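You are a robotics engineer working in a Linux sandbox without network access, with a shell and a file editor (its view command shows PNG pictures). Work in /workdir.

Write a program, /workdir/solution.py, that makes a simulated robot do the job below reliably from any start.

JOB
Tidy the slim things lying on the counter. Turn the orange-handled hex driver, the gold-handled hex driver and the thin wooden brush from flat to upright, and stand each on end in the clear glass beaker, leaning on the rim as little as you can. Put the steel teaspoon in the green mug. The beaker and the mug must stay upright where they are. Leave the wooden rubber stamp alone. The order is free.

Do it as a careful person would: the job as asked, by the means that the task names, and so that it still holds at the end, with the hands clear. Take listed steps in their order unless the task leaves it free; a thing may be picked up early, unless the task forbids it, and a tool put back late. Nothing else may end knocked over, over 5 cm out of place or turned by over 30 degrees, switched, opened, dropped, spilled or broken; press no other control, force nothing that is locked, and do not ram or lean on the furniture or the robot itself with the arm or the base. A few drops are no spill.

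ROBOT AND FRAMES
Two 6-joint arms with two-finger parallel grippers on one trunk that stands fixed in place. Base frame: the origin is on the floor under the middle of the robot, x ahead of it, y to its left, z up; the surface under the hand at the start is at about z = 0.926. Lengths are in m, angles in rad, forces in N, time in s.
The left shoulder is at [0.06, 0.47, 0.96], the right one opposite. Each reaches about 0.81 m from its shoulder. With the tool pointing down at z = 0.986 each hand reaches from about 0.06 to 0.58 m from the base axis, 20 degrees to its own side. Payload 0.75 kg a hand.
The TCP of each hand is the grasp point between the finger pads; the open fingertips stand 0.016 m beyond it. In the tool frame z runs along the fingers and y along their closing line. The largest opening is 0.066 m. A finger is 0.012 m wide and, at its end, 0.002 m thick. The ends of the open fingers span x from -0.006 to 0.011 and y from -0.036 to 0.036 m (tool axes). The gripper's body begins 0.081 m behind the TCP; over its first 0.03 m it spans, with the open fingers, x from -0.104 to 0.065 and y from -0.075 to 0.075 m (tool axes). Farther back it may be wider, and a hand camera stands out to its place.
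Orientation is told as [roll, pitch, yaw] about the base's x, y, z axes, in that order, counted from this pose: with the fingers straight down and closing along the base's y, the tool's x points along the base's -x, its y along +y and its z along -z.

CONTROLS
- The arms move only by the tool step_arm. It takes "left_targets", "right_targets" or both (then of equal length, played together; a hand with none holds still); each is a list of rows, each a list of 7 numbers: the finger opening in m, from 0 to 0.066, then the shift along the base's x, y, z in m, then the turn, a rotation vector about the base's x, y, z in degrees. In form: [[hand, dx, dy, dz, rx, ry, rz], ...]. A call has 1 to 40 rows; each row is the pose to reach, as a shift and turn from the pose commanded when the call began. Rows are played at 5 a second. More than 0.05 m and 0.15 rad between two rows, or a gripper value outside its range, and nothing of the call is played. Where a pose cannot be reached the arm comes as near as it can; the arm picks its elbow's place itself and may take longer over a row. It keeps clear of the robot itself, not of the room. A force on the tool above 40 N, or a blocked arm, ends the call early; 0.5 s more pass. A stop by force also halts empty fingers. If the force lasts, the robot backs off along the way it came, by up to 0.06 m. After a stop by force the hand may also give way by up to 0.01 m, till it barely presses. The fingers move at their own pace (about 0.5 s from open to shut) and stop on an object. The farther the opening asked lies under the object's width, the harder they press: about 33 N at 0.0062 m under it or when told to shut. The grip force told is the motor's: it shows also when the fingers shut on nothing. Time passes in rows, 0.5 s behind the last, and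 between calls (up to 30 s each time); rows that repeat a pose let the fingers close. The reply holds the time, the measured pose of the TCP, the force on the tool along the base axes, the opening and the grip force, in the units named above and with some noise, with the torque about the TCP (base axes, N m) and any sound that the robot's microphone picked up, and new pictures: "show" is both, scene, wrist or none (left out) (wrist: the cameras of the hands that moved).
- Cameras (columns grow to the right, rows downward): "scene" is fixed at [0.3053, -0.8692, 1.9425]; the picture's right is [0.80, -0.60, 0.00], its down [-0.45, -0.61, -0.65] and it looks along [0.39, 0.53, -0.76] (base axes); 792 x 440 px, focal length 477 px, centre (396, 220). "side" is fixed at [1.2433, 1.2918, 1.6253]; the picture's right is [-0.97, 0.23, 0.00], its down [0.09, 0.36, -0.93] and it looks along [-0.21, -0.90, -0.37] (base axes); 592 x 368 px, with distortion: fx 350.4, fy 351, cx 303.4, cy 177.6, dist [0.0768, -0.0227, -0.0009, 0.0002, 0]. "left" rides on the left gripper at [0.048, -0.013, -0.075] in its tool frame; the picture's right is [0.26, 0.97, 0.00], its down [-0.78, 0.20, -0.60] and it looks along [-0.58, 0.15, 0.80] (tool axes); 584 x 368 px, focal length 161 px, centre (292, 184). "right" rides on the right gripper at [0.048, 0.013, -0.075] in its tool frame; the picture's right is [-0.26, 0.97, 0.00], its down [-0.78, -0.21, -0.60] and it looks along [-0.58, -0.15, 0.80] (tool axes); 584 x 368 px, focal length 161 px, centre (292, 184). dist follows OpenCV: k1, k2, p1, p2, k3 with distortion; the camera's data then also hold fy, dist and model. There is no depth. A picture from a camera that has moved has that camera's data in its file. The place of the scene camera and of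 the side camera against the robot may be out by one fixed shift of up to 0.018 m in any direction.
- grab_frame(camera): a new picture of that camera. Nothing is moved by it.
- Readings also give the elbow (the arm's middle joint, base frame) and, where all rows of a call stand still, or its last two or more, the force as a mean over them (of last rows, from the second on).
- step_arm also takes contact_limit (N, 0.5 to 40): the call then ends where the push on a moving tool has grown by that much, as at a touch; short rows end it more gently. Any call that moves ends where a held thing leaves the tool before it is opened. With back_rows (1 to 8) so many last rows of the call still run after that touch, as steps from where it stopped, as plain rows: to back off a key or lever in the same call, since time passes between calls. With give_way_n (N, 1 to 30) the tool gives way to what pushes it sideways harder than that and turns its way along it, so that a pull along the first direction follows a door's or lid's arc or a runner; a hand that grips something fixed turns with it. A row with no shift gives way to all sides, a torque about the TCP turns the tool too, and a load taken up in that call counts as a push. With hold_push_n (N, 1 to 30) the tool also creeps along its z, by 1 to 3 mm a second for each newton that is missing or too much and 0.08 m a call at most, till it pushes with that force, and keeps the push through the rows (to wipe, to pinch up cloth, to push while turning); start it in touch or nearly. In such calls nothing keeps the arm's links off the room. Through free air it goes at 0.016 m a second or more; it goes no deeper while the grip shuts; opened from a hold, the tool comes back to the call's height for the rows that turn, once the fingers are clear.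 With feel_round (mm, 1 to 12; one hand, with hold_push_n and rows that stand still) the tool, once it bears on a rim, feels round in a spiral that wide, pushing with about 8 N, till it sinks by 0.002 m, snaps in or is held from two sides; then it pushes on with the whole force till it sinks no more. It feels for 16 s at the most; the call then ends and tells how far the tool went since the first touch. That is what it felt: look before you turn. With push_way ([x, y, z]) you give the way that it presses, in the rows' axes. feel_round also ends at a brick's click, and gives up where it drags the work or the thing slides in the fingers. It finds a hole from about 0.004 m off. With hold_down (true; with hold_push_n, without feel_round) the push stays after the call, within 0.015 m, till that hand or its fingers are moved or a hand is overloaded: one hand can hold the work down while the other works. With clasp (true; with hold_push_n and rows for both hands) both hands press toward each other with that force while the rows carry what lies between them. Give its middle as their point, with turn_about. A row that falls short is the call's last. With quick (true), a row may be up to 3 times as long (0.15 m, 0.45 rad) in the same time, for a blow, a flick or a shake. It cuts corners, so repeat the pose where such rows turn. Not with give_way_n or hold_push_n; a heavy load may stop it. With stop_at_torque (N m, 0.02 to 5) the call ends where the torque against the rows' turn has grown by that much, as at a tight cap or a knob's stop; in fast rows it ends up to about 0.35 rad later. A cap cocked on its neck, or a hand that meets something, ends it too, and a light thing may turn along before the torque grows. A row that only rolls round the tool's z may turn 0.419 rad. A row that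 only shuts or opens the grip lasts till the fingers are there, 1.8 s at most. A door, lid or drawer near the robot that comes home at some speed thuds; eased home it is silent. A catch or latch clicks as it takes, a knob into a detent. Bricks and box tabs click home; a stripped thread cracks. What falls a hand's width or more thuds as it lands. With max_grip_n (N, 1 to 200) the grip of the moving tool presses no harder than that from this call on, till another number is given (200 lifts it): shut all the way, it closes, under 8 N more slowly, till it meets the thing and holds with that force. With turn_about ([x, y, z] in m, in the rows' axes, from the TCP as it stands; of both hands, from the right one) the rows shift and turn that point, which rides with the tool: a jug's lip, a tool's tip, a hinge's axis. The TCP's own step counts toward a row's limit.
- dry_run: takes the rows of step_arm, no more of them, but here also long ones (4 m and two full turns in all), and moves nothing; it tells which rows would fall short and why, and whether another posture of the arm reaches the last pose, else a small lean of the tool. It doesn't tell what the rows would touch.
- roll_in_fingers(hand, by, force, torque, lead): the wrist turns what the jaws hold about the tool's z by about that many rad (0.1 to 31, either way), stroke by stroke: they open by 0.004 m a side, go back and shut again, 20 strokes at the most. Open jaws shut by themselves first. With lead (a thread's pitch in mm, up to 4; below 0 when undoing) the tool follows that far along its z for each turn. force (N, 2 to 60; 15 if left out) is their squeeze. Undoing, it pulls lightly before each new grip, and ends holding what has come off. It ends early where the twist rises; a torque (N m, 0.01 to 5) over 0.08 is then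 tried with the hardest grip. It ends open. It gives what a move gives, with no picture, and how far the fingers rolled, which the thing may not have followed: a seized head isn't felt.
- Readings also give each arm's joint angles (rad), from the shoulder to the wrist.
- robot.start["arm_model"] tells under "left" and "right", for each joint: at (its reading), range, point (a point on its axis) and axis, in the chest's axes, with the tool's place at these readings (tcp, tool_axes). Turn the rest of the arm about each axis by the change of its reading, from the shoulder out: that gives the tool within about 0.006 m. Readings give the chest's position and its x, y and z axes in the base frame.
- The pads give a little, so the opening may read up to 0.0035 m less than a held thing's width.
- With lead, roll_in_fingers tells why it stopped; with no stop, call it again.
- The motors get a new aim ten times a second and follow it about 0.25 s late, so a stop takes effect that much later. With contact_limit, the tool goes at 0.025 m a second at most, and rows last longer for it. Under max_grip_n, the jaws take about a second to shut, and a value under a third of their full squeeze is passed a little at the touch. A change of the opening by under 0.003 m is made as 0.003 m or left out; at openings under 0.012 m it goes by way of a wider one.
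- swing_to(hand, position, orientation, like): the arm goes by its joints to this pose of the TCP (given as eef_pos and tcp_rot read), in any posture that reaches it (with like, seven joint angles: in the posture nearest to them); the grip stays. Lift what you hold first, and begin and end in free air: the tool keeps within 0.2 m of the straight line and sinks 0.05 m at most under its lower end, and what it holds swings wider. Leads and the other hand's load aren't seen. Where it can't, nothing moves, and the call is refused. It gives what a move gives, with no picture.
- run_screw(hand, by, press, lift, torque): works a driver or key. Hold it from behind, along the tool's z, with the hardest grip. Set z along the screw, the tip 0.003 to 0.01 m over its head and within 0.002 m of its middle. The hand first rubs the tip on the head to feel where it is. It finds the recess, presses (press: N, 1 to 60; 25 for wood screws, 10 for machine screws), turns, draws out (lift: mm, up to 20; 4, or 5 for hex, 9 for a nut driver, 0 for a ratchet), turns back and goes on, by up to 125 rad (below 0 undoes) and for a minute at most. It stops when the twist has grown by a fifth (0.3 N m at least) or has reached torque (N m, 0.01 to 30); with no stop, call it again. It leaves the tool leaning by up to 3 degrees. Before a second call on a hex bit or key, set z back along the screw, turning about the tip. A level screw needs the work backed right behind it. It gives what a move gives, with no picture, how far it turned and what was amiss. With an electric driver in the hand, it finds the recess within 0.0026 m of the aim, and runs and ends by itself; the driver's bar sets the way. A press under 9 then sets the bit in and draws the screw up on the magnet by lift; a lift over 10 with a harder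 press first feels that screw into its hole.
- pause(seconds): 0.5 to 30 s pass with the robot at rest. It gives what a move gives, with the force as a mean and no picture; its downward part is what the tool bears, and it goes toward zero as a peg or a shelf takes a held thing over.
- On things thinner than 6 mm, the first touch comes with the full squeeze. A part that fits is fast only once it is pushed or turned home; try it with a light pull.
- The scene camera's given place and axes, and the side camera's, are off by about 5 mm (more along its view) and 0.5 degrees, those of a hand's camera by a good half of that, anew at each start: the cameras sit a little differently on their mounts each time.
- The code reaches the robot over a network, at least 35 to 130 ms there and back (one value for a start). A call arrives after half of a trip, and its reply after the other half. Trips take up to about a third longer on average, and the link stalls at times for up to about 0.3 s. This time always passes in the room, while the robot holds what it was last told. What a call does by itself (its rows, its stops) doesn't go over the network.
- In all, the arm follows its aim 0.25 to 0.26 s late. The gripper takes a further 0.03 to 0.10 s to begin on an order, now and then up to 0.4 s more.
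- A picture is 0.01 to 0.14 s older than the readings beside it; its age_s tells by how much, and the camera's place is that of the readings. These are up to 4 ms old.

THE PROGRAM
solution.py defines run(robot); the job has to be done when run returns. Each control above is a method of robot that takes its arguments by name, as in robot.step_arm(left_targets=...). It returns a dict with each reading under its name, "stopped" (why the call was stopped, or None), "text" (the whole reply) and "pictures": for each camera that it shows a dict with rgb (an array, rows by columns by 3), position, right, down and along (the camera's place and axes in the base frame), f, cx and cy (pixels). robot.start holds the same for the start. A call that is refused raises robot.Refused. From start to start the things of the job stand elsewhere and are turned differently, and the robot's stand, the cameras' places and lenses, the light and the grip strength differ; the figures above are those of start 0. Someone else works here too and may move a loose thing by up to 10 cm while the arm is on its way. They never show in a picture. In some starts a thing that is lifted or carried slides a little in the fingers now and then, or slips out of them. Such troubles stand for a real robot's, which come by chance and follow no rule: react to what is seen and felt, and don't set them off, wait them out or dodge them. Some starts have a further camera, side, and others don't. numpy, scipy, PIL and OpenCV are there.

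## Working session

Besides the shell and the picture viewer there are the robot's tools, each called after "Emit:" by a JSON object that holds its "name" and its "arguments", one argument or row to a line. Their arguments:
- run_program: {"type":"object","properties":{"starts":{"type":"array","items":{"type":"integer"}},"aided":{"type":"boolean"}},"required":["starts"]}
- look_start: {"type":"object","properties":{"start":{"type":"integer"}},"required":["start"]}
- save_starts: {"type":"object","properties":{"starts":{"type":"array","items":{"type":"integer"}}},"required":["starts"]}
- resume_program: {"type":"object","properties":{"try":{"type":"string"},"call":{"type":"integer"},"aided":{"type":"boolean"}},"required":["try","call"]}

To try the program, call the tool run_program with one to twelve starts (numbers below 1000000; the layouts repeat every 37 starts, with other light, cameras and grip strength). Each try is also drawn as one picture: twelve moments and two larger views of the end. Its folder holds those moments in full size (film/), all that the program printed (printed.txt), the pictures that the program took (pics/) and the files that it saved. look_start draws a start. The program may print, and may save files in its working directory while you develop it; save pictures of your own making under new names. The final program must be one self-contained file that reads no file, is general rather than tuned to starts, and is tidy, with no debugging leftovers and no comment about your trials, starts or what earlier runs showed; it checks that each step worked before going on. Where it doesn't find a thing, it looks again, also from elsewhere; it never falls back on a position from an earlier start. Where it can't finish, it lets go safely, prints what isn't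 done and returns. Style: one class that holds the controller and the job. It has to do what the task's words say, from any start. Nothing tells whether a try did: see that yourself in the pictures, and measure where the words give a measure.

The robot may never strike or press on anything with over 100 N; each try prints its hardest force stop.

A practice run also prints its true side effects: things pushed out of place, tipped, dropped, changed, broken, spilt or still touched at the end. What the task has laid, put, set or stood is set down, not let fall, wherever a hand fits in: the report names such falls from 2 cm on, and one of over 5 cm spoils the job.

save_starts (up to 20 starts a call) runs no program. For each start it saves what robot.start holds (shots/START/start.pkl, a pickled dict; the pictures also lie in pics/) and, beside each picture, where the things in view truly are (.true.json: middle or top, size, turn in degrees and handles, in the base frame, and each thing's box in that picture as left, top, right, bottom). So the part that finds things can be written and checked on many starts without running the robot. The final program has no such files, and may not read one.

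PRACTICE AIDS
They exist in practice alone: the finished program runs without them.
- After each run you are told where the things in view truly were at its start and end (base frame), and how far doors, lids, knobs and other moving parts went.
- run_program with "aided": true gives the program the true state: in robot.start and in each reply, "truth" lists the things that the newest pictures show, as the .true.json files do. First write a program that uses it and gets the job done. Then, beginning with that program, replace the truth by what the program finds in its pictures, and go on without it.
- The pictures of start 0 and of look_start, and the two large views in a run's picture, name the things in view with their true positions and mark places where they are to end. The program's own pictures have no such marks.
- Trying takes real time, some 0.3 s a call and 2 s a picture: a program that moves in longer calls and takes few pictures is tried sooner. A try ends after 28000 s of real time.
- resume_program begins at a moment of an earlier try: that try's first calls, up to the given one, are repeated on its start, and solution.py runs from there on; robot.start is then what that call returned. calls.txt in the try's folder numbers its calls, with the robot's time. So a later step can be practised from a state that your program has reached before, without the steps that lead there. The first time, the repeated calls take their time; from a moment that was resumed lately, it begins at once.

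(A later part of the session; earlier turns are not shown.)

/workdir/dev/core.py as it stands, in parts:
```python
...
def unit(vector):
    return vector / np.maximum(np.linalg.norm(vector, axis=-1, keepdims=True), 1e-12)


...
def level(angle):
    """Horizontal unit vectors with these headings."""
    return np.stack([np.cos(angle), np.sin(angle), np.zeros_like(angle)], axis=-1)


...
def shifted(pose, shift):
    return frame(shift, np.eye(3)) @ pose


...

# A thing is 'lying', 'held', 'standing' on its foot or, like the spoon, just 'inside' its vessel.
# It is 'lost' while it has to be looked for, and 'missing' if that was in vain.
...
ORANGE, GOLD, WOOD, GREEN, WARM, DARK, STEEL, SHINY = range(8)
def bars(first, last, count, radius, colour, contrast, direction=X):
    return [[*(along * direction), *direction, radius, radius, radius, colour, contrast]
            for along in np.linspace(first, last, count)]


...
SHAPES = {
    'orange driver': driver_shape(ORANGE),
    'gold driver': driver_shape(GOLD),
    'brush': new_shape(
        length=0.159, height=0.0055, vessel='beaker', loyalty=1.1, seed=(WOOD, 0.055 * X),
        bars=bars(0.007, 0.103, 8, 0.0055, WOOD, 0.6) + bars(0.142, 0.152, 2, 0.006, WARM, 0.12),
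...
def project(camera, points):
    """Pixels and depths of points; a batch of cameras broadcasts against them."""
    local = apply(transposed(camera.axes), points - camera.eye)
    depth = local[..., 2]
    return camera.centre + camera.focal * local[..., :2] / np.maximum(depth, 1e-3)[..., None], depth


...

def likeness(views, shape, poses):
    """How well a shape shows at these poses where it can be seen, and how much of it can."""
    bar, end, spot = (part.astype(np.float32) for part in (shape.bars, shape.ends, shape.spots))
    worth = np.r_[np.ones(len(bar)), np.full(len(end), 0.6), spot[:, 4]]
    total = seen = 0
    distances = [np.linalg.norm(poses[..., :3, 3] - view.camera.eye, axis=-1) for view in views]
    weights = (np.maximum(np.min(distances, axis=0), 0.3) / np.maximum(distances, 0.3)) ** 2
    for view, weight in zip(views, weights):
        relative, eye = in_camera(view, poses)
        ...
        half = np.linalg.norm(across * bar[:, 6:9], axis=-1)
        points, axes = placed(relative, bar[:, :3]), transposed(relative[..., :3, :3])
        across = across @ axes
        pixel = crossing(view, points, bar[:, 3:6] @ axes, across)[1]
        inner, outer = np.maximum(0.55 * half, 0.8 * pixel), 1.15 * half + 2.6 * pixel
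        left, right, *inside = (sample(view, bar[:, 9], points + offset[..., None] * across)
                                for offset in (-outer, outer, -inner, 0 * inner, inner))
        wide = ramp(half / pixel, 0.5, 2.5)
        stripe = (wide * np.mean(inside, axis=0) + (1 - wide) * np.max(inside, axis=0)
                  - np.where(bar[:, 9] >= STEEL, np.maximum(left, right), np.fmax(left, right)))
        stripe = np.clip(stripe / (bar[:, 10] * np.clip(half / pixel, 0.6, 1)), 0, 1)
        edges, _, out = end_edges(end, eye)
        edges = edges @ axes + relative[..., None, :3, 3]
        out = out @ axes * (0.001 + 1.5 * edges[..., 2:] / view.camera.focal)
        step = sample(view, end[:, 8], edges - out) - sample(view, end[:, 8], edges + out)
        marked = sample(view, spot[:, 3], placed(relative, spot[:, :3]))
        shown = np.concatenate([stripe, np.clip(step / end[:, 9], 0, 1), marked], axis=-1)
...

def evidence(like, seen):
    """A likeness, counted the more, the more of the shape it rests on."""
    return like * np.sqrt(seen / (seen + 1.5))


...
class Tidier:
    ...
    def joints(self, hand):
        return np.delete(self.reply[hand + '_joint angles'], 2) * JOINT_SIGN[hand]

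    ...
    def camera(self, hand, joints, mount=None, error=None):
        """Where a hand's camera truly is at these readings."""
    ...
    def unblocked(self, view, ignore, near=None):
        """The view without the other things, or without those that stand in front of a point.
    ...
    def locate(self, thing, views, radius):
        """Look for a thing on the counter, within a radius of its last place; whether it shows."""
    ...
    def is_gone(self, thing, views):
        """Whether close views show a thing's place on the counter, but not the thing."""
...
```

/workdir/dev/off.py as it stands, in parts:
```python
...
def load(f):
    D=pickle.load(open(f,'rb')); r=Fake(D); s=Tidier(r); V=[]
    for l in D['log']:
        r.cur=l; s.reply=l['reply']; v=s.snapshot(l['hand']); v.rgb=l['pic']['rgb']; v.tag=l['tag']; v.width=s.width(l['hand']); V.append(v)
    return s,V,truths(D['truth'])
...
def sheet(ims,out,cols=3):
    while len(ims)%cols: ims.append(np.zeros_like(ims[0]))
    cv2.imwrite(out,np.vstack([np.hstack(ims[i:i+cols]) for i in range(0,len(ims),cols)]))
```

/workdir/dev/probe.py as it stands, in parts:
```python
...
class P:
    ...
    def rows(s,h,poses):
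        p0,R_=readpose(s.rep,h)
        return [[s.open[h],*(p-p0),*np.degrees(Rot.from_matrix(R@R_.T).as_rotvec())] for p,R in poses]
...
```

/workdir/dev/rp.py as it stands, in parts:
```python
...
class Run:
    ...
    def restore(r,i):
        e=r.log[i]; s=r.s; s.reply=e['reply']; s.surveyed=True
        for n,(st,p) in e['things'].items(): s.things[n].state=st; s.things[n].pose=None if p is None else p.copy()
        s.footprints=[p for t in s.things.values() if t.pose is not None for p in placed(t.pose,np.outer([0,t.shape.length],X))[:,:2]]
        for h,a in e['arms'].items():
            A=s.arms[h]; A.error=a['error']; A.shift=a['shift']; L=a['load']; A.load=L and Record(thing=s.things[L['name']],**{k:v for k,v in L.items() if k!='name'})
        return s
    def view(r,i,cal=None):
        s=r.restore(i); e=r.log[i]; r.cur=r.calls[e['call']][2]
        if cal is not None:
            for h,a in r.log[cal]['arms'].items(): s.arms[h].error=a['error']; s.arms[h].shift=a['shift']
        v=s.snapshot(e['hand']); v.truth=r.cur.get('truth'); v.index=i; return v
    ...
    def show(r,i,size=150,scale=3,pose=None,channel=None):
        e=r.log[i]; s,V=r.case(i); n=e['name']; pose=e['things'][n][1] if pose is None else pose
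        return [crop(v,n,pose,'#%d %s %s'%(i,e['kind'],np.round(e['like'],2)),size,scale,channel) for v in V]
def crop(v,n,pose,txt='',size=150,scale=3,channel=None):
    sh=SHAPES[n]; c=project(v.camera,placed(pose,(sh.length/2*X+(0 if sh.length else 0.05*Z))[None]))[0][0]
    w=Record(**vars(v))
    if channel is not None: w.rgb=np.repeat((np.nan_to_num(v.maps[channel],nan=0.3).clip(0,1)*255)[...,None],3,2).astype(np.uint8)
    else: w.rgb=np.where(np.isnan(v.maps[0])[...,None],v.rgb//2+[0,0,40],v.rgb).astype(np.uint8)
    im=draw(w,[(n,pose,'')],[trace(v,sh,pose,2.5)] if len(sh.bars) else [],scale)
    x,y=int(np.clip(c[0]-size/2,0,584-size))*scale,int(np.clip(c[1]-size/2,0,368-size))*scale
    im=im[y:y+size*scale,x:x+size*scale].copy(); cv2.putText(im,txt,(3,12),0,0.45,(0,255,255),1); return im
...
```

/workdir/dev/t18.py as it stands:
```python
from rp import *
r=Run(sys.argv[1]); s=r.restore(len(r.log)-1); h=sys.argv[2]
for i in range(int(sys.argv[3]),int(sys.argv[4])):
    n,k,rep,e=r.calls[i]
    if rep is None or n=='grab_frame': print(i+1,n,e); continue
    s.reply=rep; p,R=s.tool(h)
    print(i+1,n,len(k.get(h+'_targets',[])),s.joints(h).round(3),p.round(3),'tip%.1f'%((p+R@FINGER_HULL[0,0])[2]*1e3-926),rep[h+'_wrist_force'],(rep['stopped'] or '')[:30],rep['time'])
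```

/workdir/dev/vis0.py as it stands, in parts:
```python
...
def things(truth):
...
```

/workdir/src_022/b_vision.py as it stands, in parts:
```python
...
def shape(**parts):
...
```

```bash
cd /workdir/dev; export OMP_NUM_THREADS=1; python t18.py 024_start68 right 146 158; echo; python t18.py 024_start64 left 56 68; echo; python t18.py 024_start80 left 115 127; echo; python t18.py 024_start64 right 328 342
```

```text
147 step_arm 2 [ 0.572  0.831  0.792 -0.428  1.005 -1.658] [ 0.658 -0.166  0.943] tip6.5 [-19.9, -11.3, 1.7]  299.0
148 swing_to 0 [ 0.572  0.831  0.792 -0.426  1.007 -1.658] [ 0.657 -0.166  0.943] tip6.1 [-4.4, 0.4, 7.7]  299.8
149 step_arm 2 [ 0.572  0.833  0.789 -0.426  1.011 -1.653] [ 0.657 -0.166  0.942] tip5.6 [-24.9, -14.5, 1.9]  300.9
150 step_arm 2 [ 0.571  0.834  0.787 -0.426  1.007 -1.653] [ 0.658 -0.166  0.943] tip6.1 [-12.5, -6.5, 3.4]  302.1
151 swing_to 0 [ 0.572  0.831  0.787 -0.426  1.014 -1.655] [ 0.657 -0.166  0.944] tip7.5 [1.6, -0.2, -8.9]  303.1
152 step_arm 9 [ 0.579  0.78   0.75  -0.403  1.107 -1.693] [ 0.647 -0.167  0.982] tip45.6 [-1.3, -1.1, -10.6]  305.5
153 step_arm 6 [ 0.578  0.733  0.583 -0.365  1.185 -1.782] [ 0.647 -0.163  1.07 ] tip134.3 [-3.7, -1.2, -10.8]  307.5
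154 swing_to 0 [ 0.562  0.698  0.607 -0.37   1.173 -1.66 ] [ 0.649 -0.175  1.085] tip148.8 [-26.8, -17.4, -12.8] stopped (right hand): the forc 308.6
155 swing_to 0 [ 0.564  0.702  0.6   -0.368  1.178 -1.663] [ 0.649 -0.173  1.084] tip148.3 [17.6, 12.3, 8.7]  310.2
156 swing_to 0 [ 0.565  0.651  0.686 -0.363  1.148 -1.681] [ 0.641 -0.175  1.085] tip149.1 [30.3, 20.2, 10.8]  311.1
157 swing_to 0 [ 0.583  0.539  0.885 -0.351  1.086 -1.733] [ 0.615 -0.174  1.08 ] tip143.8 [27.0, 16.9, 9.4]  312.2
158 step_arm 10 [ 0.63   0.298  1.56  -0.396  0.726 -1.747] [ 0.532 -0.187  0.985] tip47.8 [3.9, 0.6, 6.2]  314.8

57 step_arm 5 [-0.55   0.817  0.768  0.068  1.009  0.328] [0.633 0.13  0.947] tip1.6 [-27.5, 17.6, -5.0]  159.3
58 step_arm 2 [-0.55   0.829  0.738  0.073  1.021  0.318] [0.636 0.129 0.95 ] tip4.5 [-17.4, 12.3, -2.1]  160.3
59 swing_to 0 [-0.552  0.833  0.745  0.073  1.005  0.319] [0.636 0.127 0.946] tip0.7 [14.8, -8.5, 14.6]  161.2
60 swing_to 0 [-0.55   0.824  0.764  0.073  0.988  0.321] [0.637 0.129 0.946] tip0.8 [17.7, -11.0, 16.4]  162.0
61 step_arm 2 [-0.55   0.824  0.766  0.061  0.986  0.328] [0.636 0.127 0.946] tip0.2 [-8.3, 3.6, 5.4]  163.2
62 step_arm 11 [-0.552  0.782  0.677  0.068  1.121  0.325] [0.627 0.132 0.995] tip49.8 [12.4, -6.5, -0.6]  166.0
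63 step_arm 6 [-0.525  0.721  0.597  0.007  1.054  0.276] [0.643 0.131 1.077] tip132.4 [-2.3, 0.3, -8.7]  168.1
64 swing_to 0 [-0.539  0.674  0.642 -0.03   1.037 -0.047] [0.63  0.121 1.092] tip147.5 [3.7, -0.6, 0.7] stopped (left hand): the force 169.5
65 swing_to 0 [-0.539  0.674  0.642 -0.03   1.038 -0.047] [0.63  0.121 1.092] tip147.4 [3.6, -2.7, 1.2]  170.9
66 step_arm 2 [-0.541  0.668  0.634 -0.028  1.031 -0.058] [0.63 0.12 1.1 ] tip155.9 [13.8, -8.8, 1.0]  171.9
67 swing_to 0 [-0.515  0.628  0.684 -0.061  1.075  0.105] [0.622 0.136 1.1  ] tip154.9 [30.0, -17.1, 10.5]  172.8
68 swing_to 0 [-0.485  0.585  0.738 -0.094  1.131  0.29 ] [0.612 0.156 1.098] tip153.1 [28.0, -16.6, 10.0]  173.7

116 swing_to 0 [-0.403  0.618  0.492  0.037  1.758  0.733] [0.565 0.264 1.111] tip165.8 [31.9, -14.4, 16.0]  257.1
117 swing_to 0 [-0.4    0.606  0.51  -0.033  1.724  0.756] [0.563 0.252 1.113] tip168.2 [32.7, -14.3, 15.3]  258.0
118 swing_to 0 [-0.396  0.597  0.524 -0.169  1.677  0.805] [0.559 0.227 1.119] tip173.8 [17.5, -7.9, 5.3]  259.0
119 swing_to 0 [-0.394  0.585  0.541 -0.246  1.642  0.831] [0.556 0.213 1.126] tip180.0 [33.2, -14.2, 16.7]  259.9
120 swing_to 0 [-0.389  0.564  0.576 -0.391  1.576  0.885] [0.549 0.189 1.139] tip193.4 [32.2, -14.3, 17.0]  261.4
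121 swing_to 0 [-0.387  0.56   0.579 -0.463  1.56   0.901] [0.545 0.178 1.147] tip201.7 [4.2, -2.6, -3.9]  262.3
122 swing_to 0 [-0.384  0.55   0.593 -0.539  1.522  0.937] [0.542 0.167 1.158] tip212.8 [33.4, -13.9, 16.4]  263.1
123 swing_to 0 [-0.384  0.548  0.597 -0.543  1.522  0.937] [0.541 0.166 1.158] tip212.9 [-21.5, 7.8, -16.6] stopped (left hand): the force 263.8
124 swing_to 0 [-0.384  0.548  0.595 -0.543  1.52   0.939] [0.542 0.166 1.159] tip213.8 [20.3, -8.5, 14.0]  265.2
125 swing_to 0 [-0.38   0.534  0.597 -0.466  1.564  0.705] [0.541 0.183 1.155] tip209.7 [24.0, -11.2, 10.9]  266.2
126 swing_to 0 [-0.372  0.51   0.607 -0.37   1.609  0.401] [0.54  0.207 1.154] tip208.4 [15.2, -6.6, 3.1]  267.3
127 swing_to 0 [-0.37   0.487  0.618 -0.295  1.637  0.175] [0.538 0.224 1.156] tip210.3 [20.7, -8.4, 7.9]  268.2

329 step_arm 5 [ 0.389  0.468  1.312 -0.176  1.339 -1.541] [ 0.518 -0.329  0.945] tip3.2 [1.8, 1.4, 6.1]  541.1
330 step_arm 2 [ 0.387  0.466  1.304 -0.176  1.347 -1.543] [ 0.518 -0.33   0.948] tip6.6 [0.6, 0.4, -7.9]  542.2
331 step_arm 5 [ 0.387  0.471  1.314 -0.178  1.326 -1.543] [ 0.52  -0.329  0.943] tip1.3 [11.6, 6.4, 13.9]  543.8
332 step_arm 2 [ 0.387  0.469  1.318 -0.178  1.326 -1.539] [ 0.519 -0.33   0.942] tip1.1 [2.1, 2.4, 8.8]  544.8
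333 step_arm 2 [ 0.387  0.468  1.319 -0.176  1.337 -1.539] [ 0.517 -0.331  0.943] tip1.2 [7.8, 5.8, 13.9]  546.0
334 step_arm 10 [ 0.396  0.445  1.203 -0.171  1.47  -1.56 ] [ 0.516 -0.326  0.988] tip46.7 [1.2, -0.5, -7.6]  548.6
335 step_arm 40 [ 1.054  0.354  1.309 -1.255  1.134  1.55 ] [ 0.469 -0.089  1.143] tip204.8 [0.6, 0.8, 3.7]  557.3
336 step_arm 2 [ 1.054  0.358  1.319 -1.251  1.152  1.543] [ 0.469 -0.093  1.136] tip198.1 [0.4, -2.3, 2.7]  558.3
337 step_arm 15 [0.578 0.323 1.175 0.396 1.11  0.44 ] [ 0.479 -0.12   1.081] tip137.9 [2.7, 4.0, -6.6]  562.5
338 grab_frame None
339 step_arm 31 [ 1.065  0.447  0.977 -0.265  1.356 -2.136] [ 0.372 -0.023  1.071] tip132.5 [-2.5, -4.9, -3.4] stopped in row 28 (right hand) 569.8
340 swing_to 0 [ 1.065  0.447  0.977 -0.265  1.354 -2.135] [ 0.372 -0.022  1.071] tip132.7 [8.5, 13.7, 8.3]  571.2
341 step_arm 29 [ 0.534  0.103  1.662  0.958  0.682 -0.199] [ 0.446 -0.117  1.083] tip143.3 [14.9, 8.9, 2.7]  577.6
342 grab_frame None
```

```bash
cd /workdir/dev; export OMP_NUM_THREADS=1; cat > t22.py <<'E'
from rp import *
ims=[]; size=int(sys.argv[1])
for x in sys.argv[2:]:
    if '_' in x: r=Run(x); continue
    ims+=r.show(int(x),size,max(1,400//size))[:1]
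sheet(ims,'/workdir/dev/a.png',4)
E
python t22.py 200 024_start74 164 166 168 024_start76 203 205 207 187 189 191 193 195 197; python - <<'E'
from rp import *
r=Run('024_start64')
print([(i+1,r.calls[i][2]['right_grip_width'],r.calls[i][2]['right_grip_force']) for i in range(331,342) if r.calls[i][0]!='grab_frame'])
E
```

```text
[(332, 0.0162, 0.0), (333, 0.0066, 32.8), (334, 0.0066, 33.4), (335, 0.0062, 32.8), (336, 0.0014, 33.5), (337, 0.0014, 32.7), (339, 0.0, 25.1), (340, 0.0, 24.3), (341, 0.0, 24.7)]
```

View /workdir/dev/a.png

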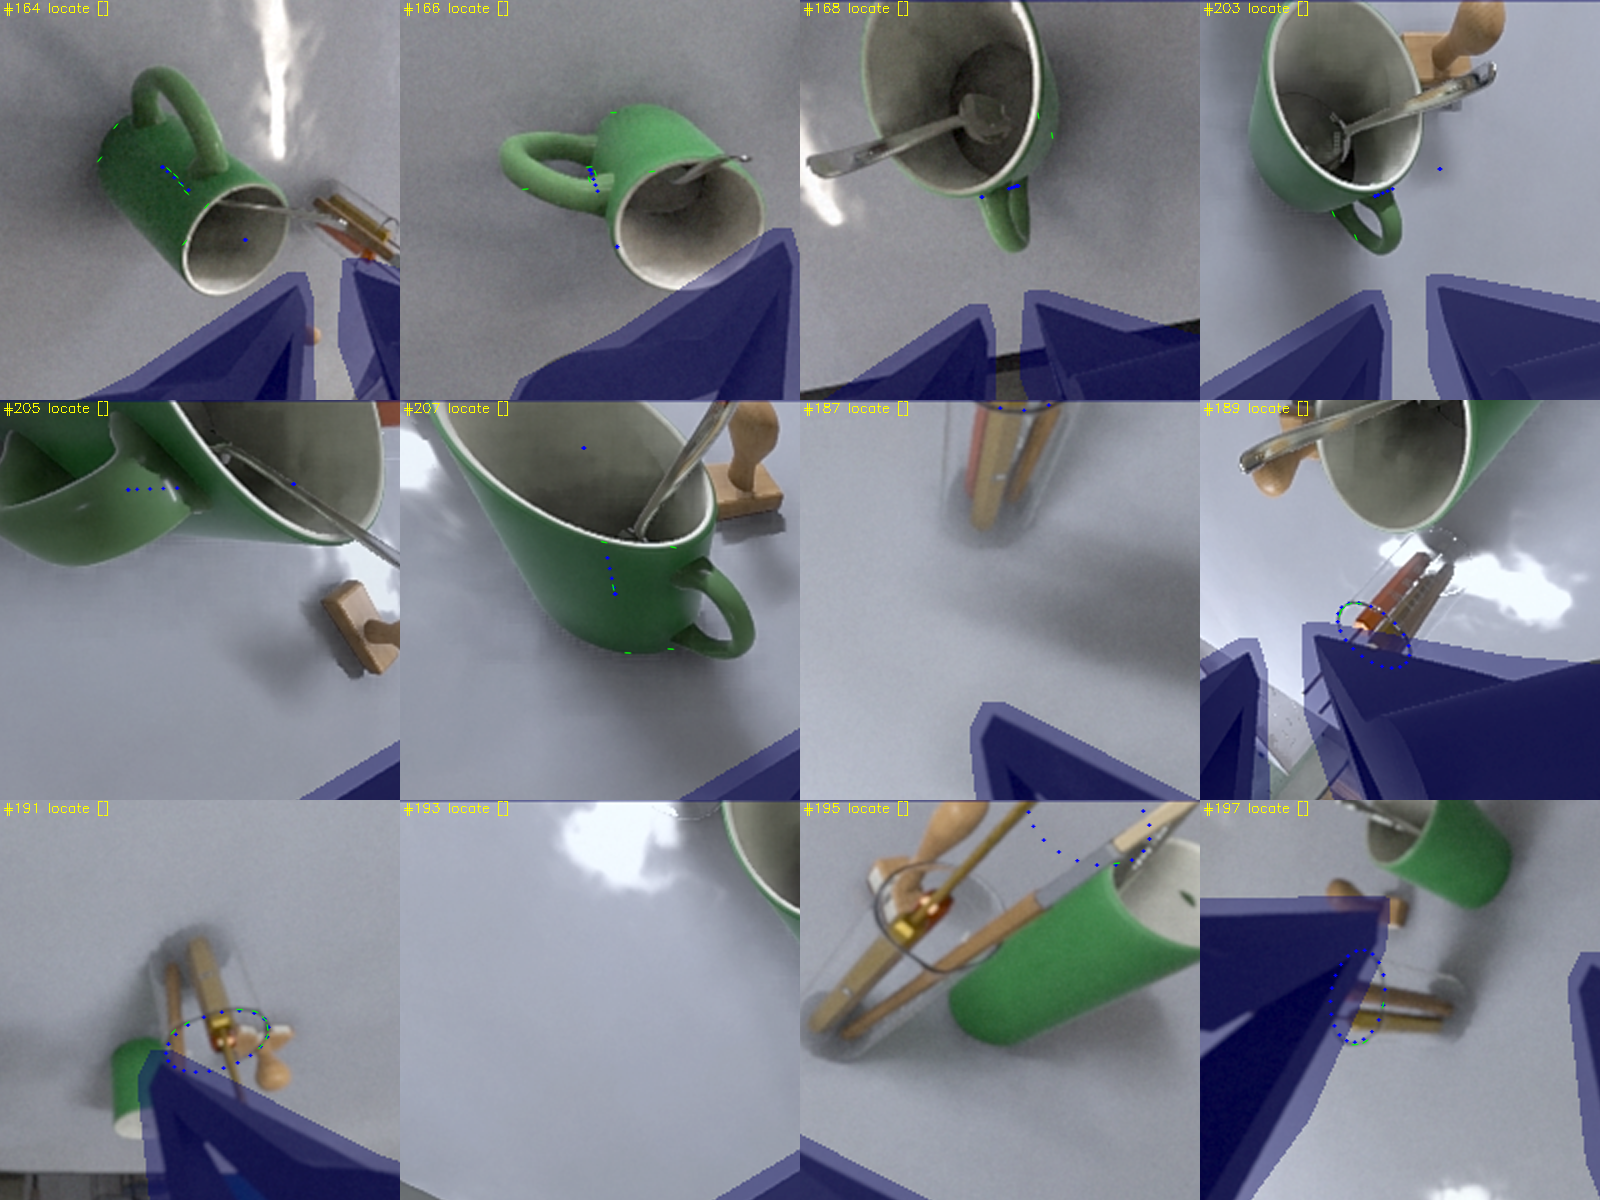

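```bash
cd /workdir/dev; export OMP_NUM_THREADS=1; cat > t23.py <<'E'
from rp import *
# single-view vessel finds against the survey's pose
name=sys.argv[1]; rows=[]
for run in sys.argv[2:]:
    r=Run(run); ref=[e for e in r.log if e['kind']=='locate' and e['name']==name and len(e['views'])>10][0]; i0=r.log.index(ref) if False else [k for k,e in enumerate(r.log) if e is ref][0]; P=ref['things'][name][1]
    for i,e in enumerate(r.log):
        if e['kind']!='snap' or i<i0+6: continue
        s=r.restore(i); cam=s.camera(e['hand'],s.joints(e['hand'])); ray=P[:3,3]+0.02*Z-cam.eye
        u,d=project(cam,P[:3,3]+SHAPES[name].seed[1][2]*Z)
        if np.linalg.norm(ray)>0.45 or d<0.02 or not(0<u[0]<584 and 0<u[1]<368): continue
        v=r.view(i); t=s.things[name]; t.state='lost'; t.pose=P.copy()
        ok=s.locate(t,[v],0.15); like,seen=likeness([v],t.shape,t.pose) if ok else (0,0)
        rows.append([int(run[-2:]),i,np.linalg.norm(ray),np.degrees(np.arcsin(-unit(ray)[2])),ok,like,seen,np.linalg.norm((t.pose-P)[:2,3])*1e3])
R=np.array(rows,float); np.save('/tmp/%s.npy'%name,R)
for lo,hi in ((0,25),(25,40),(40,50),(50,56),(56,62),(62,90)):
  for a,b in ((0,0.16),(0.16,0.22),(0.22,0.45)):
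    m=(R[:,3]>=lo)&(R[:,3]<hi)&(R[:,2]>=a)&(R[:,2]<b); f=m&(R[:,4]>0)
    if m.sum(): print('elev',lo,hi,'dist',a,b,'n',m.sum(),'found',f.sum(),'bad',(f&(R[:,7]>12)).sum(),'bad with seen>.7',(f&(R[:,7]>12)&(R[:,6]>.7)).sum(),'like good %.2f bad %.2f'%(np.median(R[f&(R[:,7]<=12),5]) if (f&(R[:,7]<=12)).any() else 0,np.median(R[f&(R[:,7]>12),5]) if (f&(R[:,7]>12)).any() else 0))
E
(python t23.py mug 024_start64 024_start71 024_start72 024_start73 024_start76 024_start77 024_start78 024_start79 024_start80 023_start64 > /tmp/mug.txt 2>&1 &
python t23.py beaker 024_start64 024_start71 024_start72 024_start76 024_start78 024_start80 023_start69 > /tmp/beaker.txt 2>&1; wait); cat /tmp/mug.txt; echo; cat /tmp/beaker.txt
```

```text
elev 0 25 dist 0.22 0.45 n 108 found 46 bad 26 bad with seen>.7 19 like good 0.82 bad 0.70
elev 25 40 dist 0 0.16 n 1 found 1 bad 1 bad with seen>.7 0 like good 0.00 bad 0.55
elev 25 40 dist 0.16 0.22 n 15 found 11 bad 4 bad with seen>.7 3 like good 0.91 bad 0.74
elev 25 40 dist 0.22 0.45 n 65 found 58 bad 12 bad with seen>.7 12 like good 0.94 bad 0.61
elev 40 50 dist 0 0.16 n 2 found 2 bad 0 bad with seen>.7 0 like good 0.86 bad 0.00
elev 40 50 dist 0.16 0.22 n 7 found 7 bad 2 bad with seen>.7 1 like good 0.98 bad 0.68
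elev 40 50 dist 0.22 0.45 n 72 found 70 bad 6 bad with seen>.7 6 like good 1.00 bad 0.65
elev 50 56 dist 0.22 0.45 n 72 found 64 bad 10 bad with seen>.7 7 like good 1.00 bad 0.64
elev 56 62 dist 0.22 0.45 n 47 found 41 bad 3 bad with seen>.7 2 like good 0.90 bad 0.61
elev 62 90 dist 0.16 0.22 n 1 found 1 bad 1 bad with seen>.7 0 like good 0.00 bad 0.80
elev 62 90 dist 0.22 0.45 n 30 found 26 bad 23 bad with seen>.7 23 like good 0.77 bad 0.52

elev 0 25 dist 0 0.16 n 3 found 0 bad 0 bad with seen>.7 0 like good 0.00 bad 0.00
elev 0 25 dist 0.16 0.22 n 3 found 0 bad 0 bad with seen>.7 0 like good 0.00 bad 0.00
elev 0 25 dist 0.22 0.45 n 16 found 0 bad 0 bad with seen>.7 0 like good 0.00 bad 0.00
elev 25 40 dist 0 0.16 n 20 found 0 bad 0 bad with seen>.7 0 like good 0.00 bad 0.00
elev 25 40 dist 0.16 0.22 n 15 found 7 bad 1 bad with seen>.7 0 like good 0.60 bad 0.00
elev 25 40 dist 0.22 0.45 n 13 found 5 bad 3 bad with seen>.7 3 like good 0.59 bad 0.46
elev 40 50 dist 0 0.16 n 21 found 12 bad 0 bad with seen>.7 0 like good 0.50 bad 0.00
elev 40 50 dist 0.16 0.22 n 13 found 13 bad 0 bad with seen>.7 0 like good 0.69 bad 0.00
elev 40 50 dist 0.22 0.45 n 140 found 133 bad 2 bad with seen>.7 1 like good 0.67 bad 0.19
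elev 50 56 dist 0 0.16 n 5 found 2 bad 0 bad with seen>.7 0 like good 0.56 bad 0.00
elev 50 56 dist 0.16 0.22 n 12 found 11 bad 1 bad with seen>.7 1 like good 0.66 bad 0.14
elev 50 56 dist 0.22 0.45 n 39 found 34 bad 0 bad with seen>.7 0 like good 0.68 bad 0.00
elev 56 62 dist 0 0.16 n 1 found 0 bad 0 bad with seen>.7 0 like good 0.00 bad 0.00
elev 56 62 dist 0.16 0.22 n 1 found 1 bad 0 bad with seen>.7 0 like good 0.55 bad 0.00
elev 56 62 dist 0.22 0.45 n 28 found 23 bad 0 bad with seen>.7 0 like good 0.70 bad 0.00
elev 62 90 dist 0.22 0.45 n 9 found 8 bad 0 bad with seen>.7 0 like good 0.76 bad 0.00
```

```bash
cd /workdir/dev; export OMP_NUM_THREADS=1; cat > t24.py <<'E'
from rp import *
R=np.load('/tmp/mug.npy'); lo,hi=map(float,sys.argv[1:3]); bad=R[(R[:,4]>0)&(R[:,7]>12)&(R[:,3]>lo)&(R[:,3]<hi)]
# the last run in the table is 023_start64
first=np.flatnonzero((R[1:,0]==64)&(R[:-1,0]!=64))[0]+1; old={tuple(x) for x in R[first:,:3]}
ims=[]; cur=None
for row in bad[::max(1,len(bad)//20)][:20]:
    n='%s_start%d'%('023' if tuple(row[:3]) in old else '024',row[0])
    if n!=cur: r=Run(n); cur=n
    P=[e for e in r.log if e['kind']=='locate' and e['name']=='mug' and len(e['views'])>10][0]['things']['mug'][1]
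    v=r.view(int(row[1])); s=r.s; t=s.things['mug']; t.state='lost'; t.pose=P.copy(); s.locate(t,[v],0.15); w=s.unblocked(v,['mug'])
    ims.append(crop(w,'mug',t.pose,'%d#%d e%.0f %s true %s'%(row[0],row[1],row[7],np.round(likeness([w],t.shape,t.pose),2),np.round(likeness([w],t.shape,P),2)),120,3))
sheet(ims,'/workdir/dev/a.png',5)
E
python t24.py 25 58
```

```text
(no output)
```

View /workdir/dev/a.png

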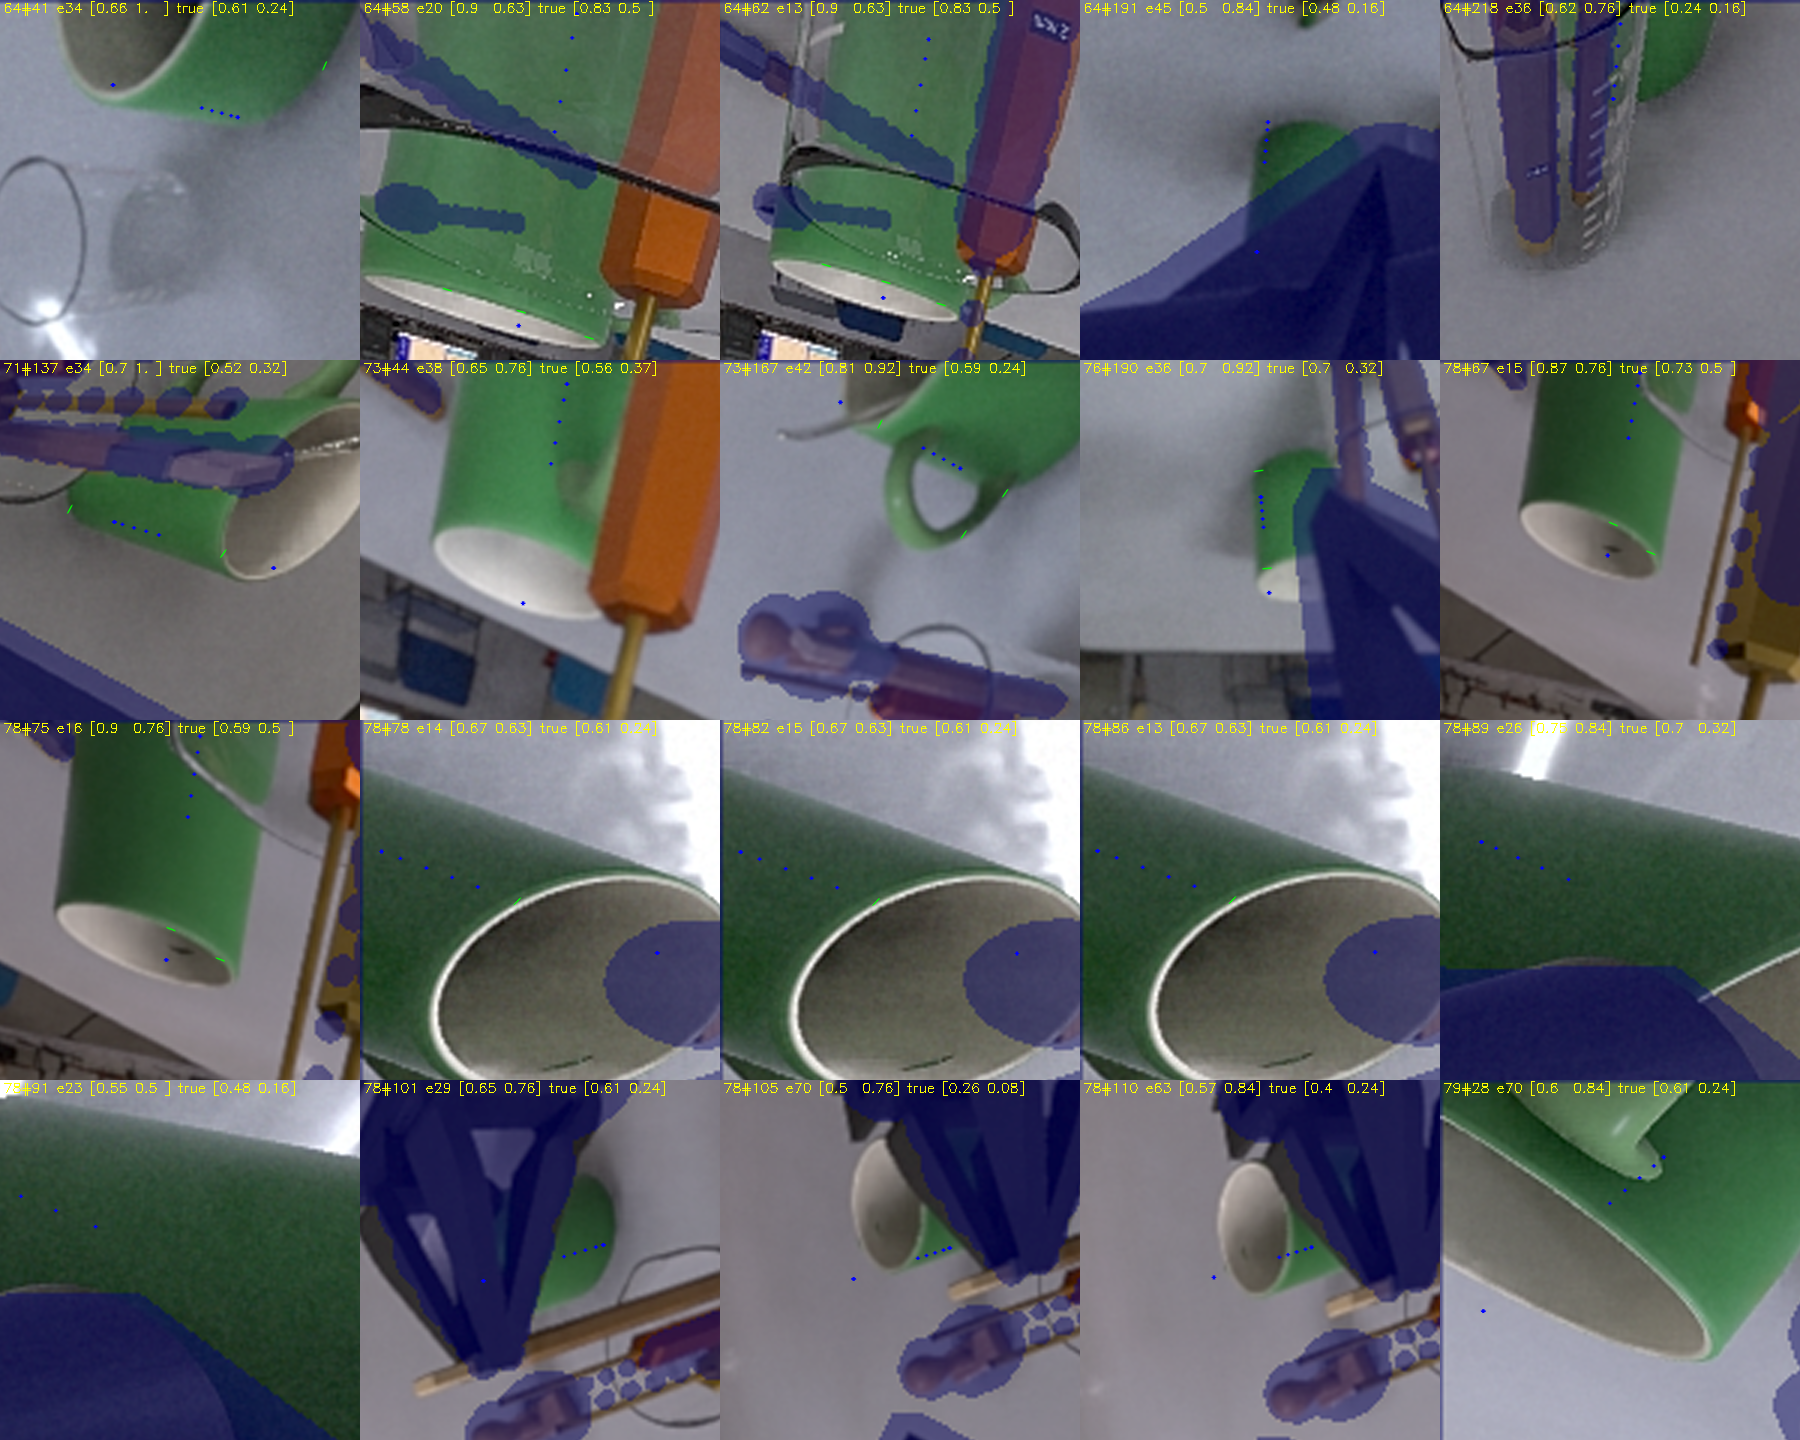

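```bash
cd /workdir/dev; export OMP_NUM_THREADS=1; cat > t25.py <<'E'
import sys,re,types
from rp import *
import core
src=open('core.py').read()
like_src=src[src.index('def likeness('):src.index('def evidence(')]
def variant(strict,angles,top=0.035):
    t=like_src
    if strict: t=t.replace("np.mean(inside, axis=0)","np.where(bar[:, 9] == GREEN, np.min(inside, axis=0), np.mean(inside, axis=0))")
    ns=dict(vars(core)); exec(t,ns)
    ends=np.array([[0,0,z,*out,radius*np.cos(a),radius*np.sin(a),GREEN,0.7] for z,out,radius in((0.004,-Z,0.038),(0.095,Z,-0.039)) for a in angles])
    return ns['likeness'],ends,np.array(bars(0.01,top,4,0.039,GREEN,0.7,Z))
VAR={'old':variant(0,(-.6,0,.6)),'min':variant(1,(-.6,0,.6)),'min5':variant(1,(-1,-.5,0,.5,1)),'mean5':variant(0,(-1,-.5,0,.5,1)),'min5low':variant(1,(-1,-.5,0,.5,1),0.025)}
rows={k:[] for k in VAR}; name='mug'
for run in sys.argv[2:]:
    r=Run(run); i0=[k for k,e in enumerate(r.log) if e['kind']=='locate' and e['name']==name and len(e['views'])>10][0]; P=r.log[i0]['things'][name][1]
    for i,e in enumerate(r.log):
        if e['kind']!='snap' or i<i0+6 or i%2: continue
        s=r.restore(i); cam=s.camera(e['hand'],s.joints(e['hand'])); ray=P[:3,3]+0.02*Z-cam.eye
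        u,d=project(cam,P[:3,3]+0.02*Z)
        if np.linalg.norm(ray)>0.45 or d<0.02 or not(0<u[0]<584 and 0<u[1]<368): continue
        v=r.view(i); t=s.things[name]
        for k,(f,ends,b) in VAR.items():
            core.likeness=f; t.shape.ends=ends; t.shape.bars=b; out=[]
            t.state='lost'; t.pose=P.copy(); ok=s.locate(t,[v],0.15); out+=[ok,np.linalg.norm((t.pose-P)[:2,3])*1e3]
            t.state='standing'; t.pose=P.copy(); gone=s.is_gone(t,[v]); ok=s.locate(t,[v],0.12); out+=[ok,np.linalg.norm((t.pose-P)[:2,3])*1e3,gone]
            t.state='standing'; t.pose=shifted(P,0.04*level(np.float64(i))); gone=s.is_gone(t,[v]); ok=s.locate(t,[v],0.12); out+=[ok,np.linalg.norm((t.pose-P)[:2,3])*1e3,gone]
            rows[k].append([np.degrees(np.arcsin(-unit(ray)[2]))]+out)
pickle.dump(rows,open(sys.argv[1],'wb'))
E
(python t25.py /tmp/a.pkl 024_start64 024_start71 024_start72 024_start73 024_start76 & python t25.py /tmp/b.pkl 024_start77 024_start78 024_start79 024_start80 023_start64; wait); cat > t26.py <<'E'
import pickle,numpy as np
a,b=[pickle.load(open('/tmp/%s.pkl'%x,'rb')) for x in 'ab']
for lo,hi in((0,25),(25,58),(58,90)):
  for k in a:
    R=np.array(a[k]+b[k],float); R=R[(R[:,0]>lo)&(R[:,0]<hi)]
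    g=lambda c:'good %d bad %d'%(((R[:,c]>0)&(R[:,c+1]<=12)).sum(),((R[:,c]>0)&(R[:,c+1]>12)).sum())
    print(lo,hi,k.ljust(8),len(R),'| lost:',g(1),'| known:',g(3),'gone',int(R[:,5].sum()),'| moved:',g(6),'gone',int(R[:,8].sum()))
E
python t26.py
```

```text
0 25 old      63 | lost: good 13 bad 12 | known: good 10 bad 4 gone 0 | moved: good 6 bad 9 gone 2
0 25 min      63 | lost: good 16 bad 7 | known: good 9 bad 3 gone 0 | moved: good 8 bad 3 gone 4
0 25 min5     63 | lost: good 13 bad 8 | known: good 11 bad 2 gone 0 | moved: good 6 bad 4 gone 2
0 25 mean5    63 | lost: good 13 bad 11 | known: good 12 bad 1 gone 0 | moved: good 7 bad 5 gone 1
0 25 min5low  63 | lost: good 12 bad 10 | known: good 12 bad 3 gone 0 | moved: good 7 bad 3 gone 4
25 58 old      144 | lost: good 108 bad 21 | known: good 120 bad 7 gone 0 | moved: good 109 bad 17 gone 27
25 58 min      144 | lost: good 115 bad 8 | known: good 116 bad 1 gone 0 | moved: good 107 bad 5 gone 37
25 58 min5     144 | lost: good 117 bad 5 | known: good 120 bad 0 gone 0 | moved: good 101 bad 2 gone 34
25 58 mean5    144 | lost: good 113 bad 14 | known: good 124 bad 2 gone 0 | moved: good 107 bad 10 gone 29
25 58 min5low  144 | lost: good 109 bad 12 | known: good 120 bad 0 gone 0 | moved: good 99 bad 2 gone 39
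58 90 old      30 | lost: good 9 bad 19 | known: good 10 bad 5 gone 1 | moved: good 9 bad 5 gone 11
58 90 min      30 | lost: good 9 bad 8 | known: good 12 bad 1 gone 1 | moved: good 8 bad 2 gone 21
58 90 min5     30 | lost: good 13 bad 1 | known: good 16 bad 0 gone 1 | moved: good 9 bad 0 gone 20
58 90 mean5    30 | lost: good 9 bad 6 | known: good 16 bad 0 gone 1 | moved: good 9 bad 0 gone 12
58 90 min5low  30 | lost: good 13 bad 6 | known: good 16 bad 1 gone 1 | moved: good 9 bad 1 gone 20
```

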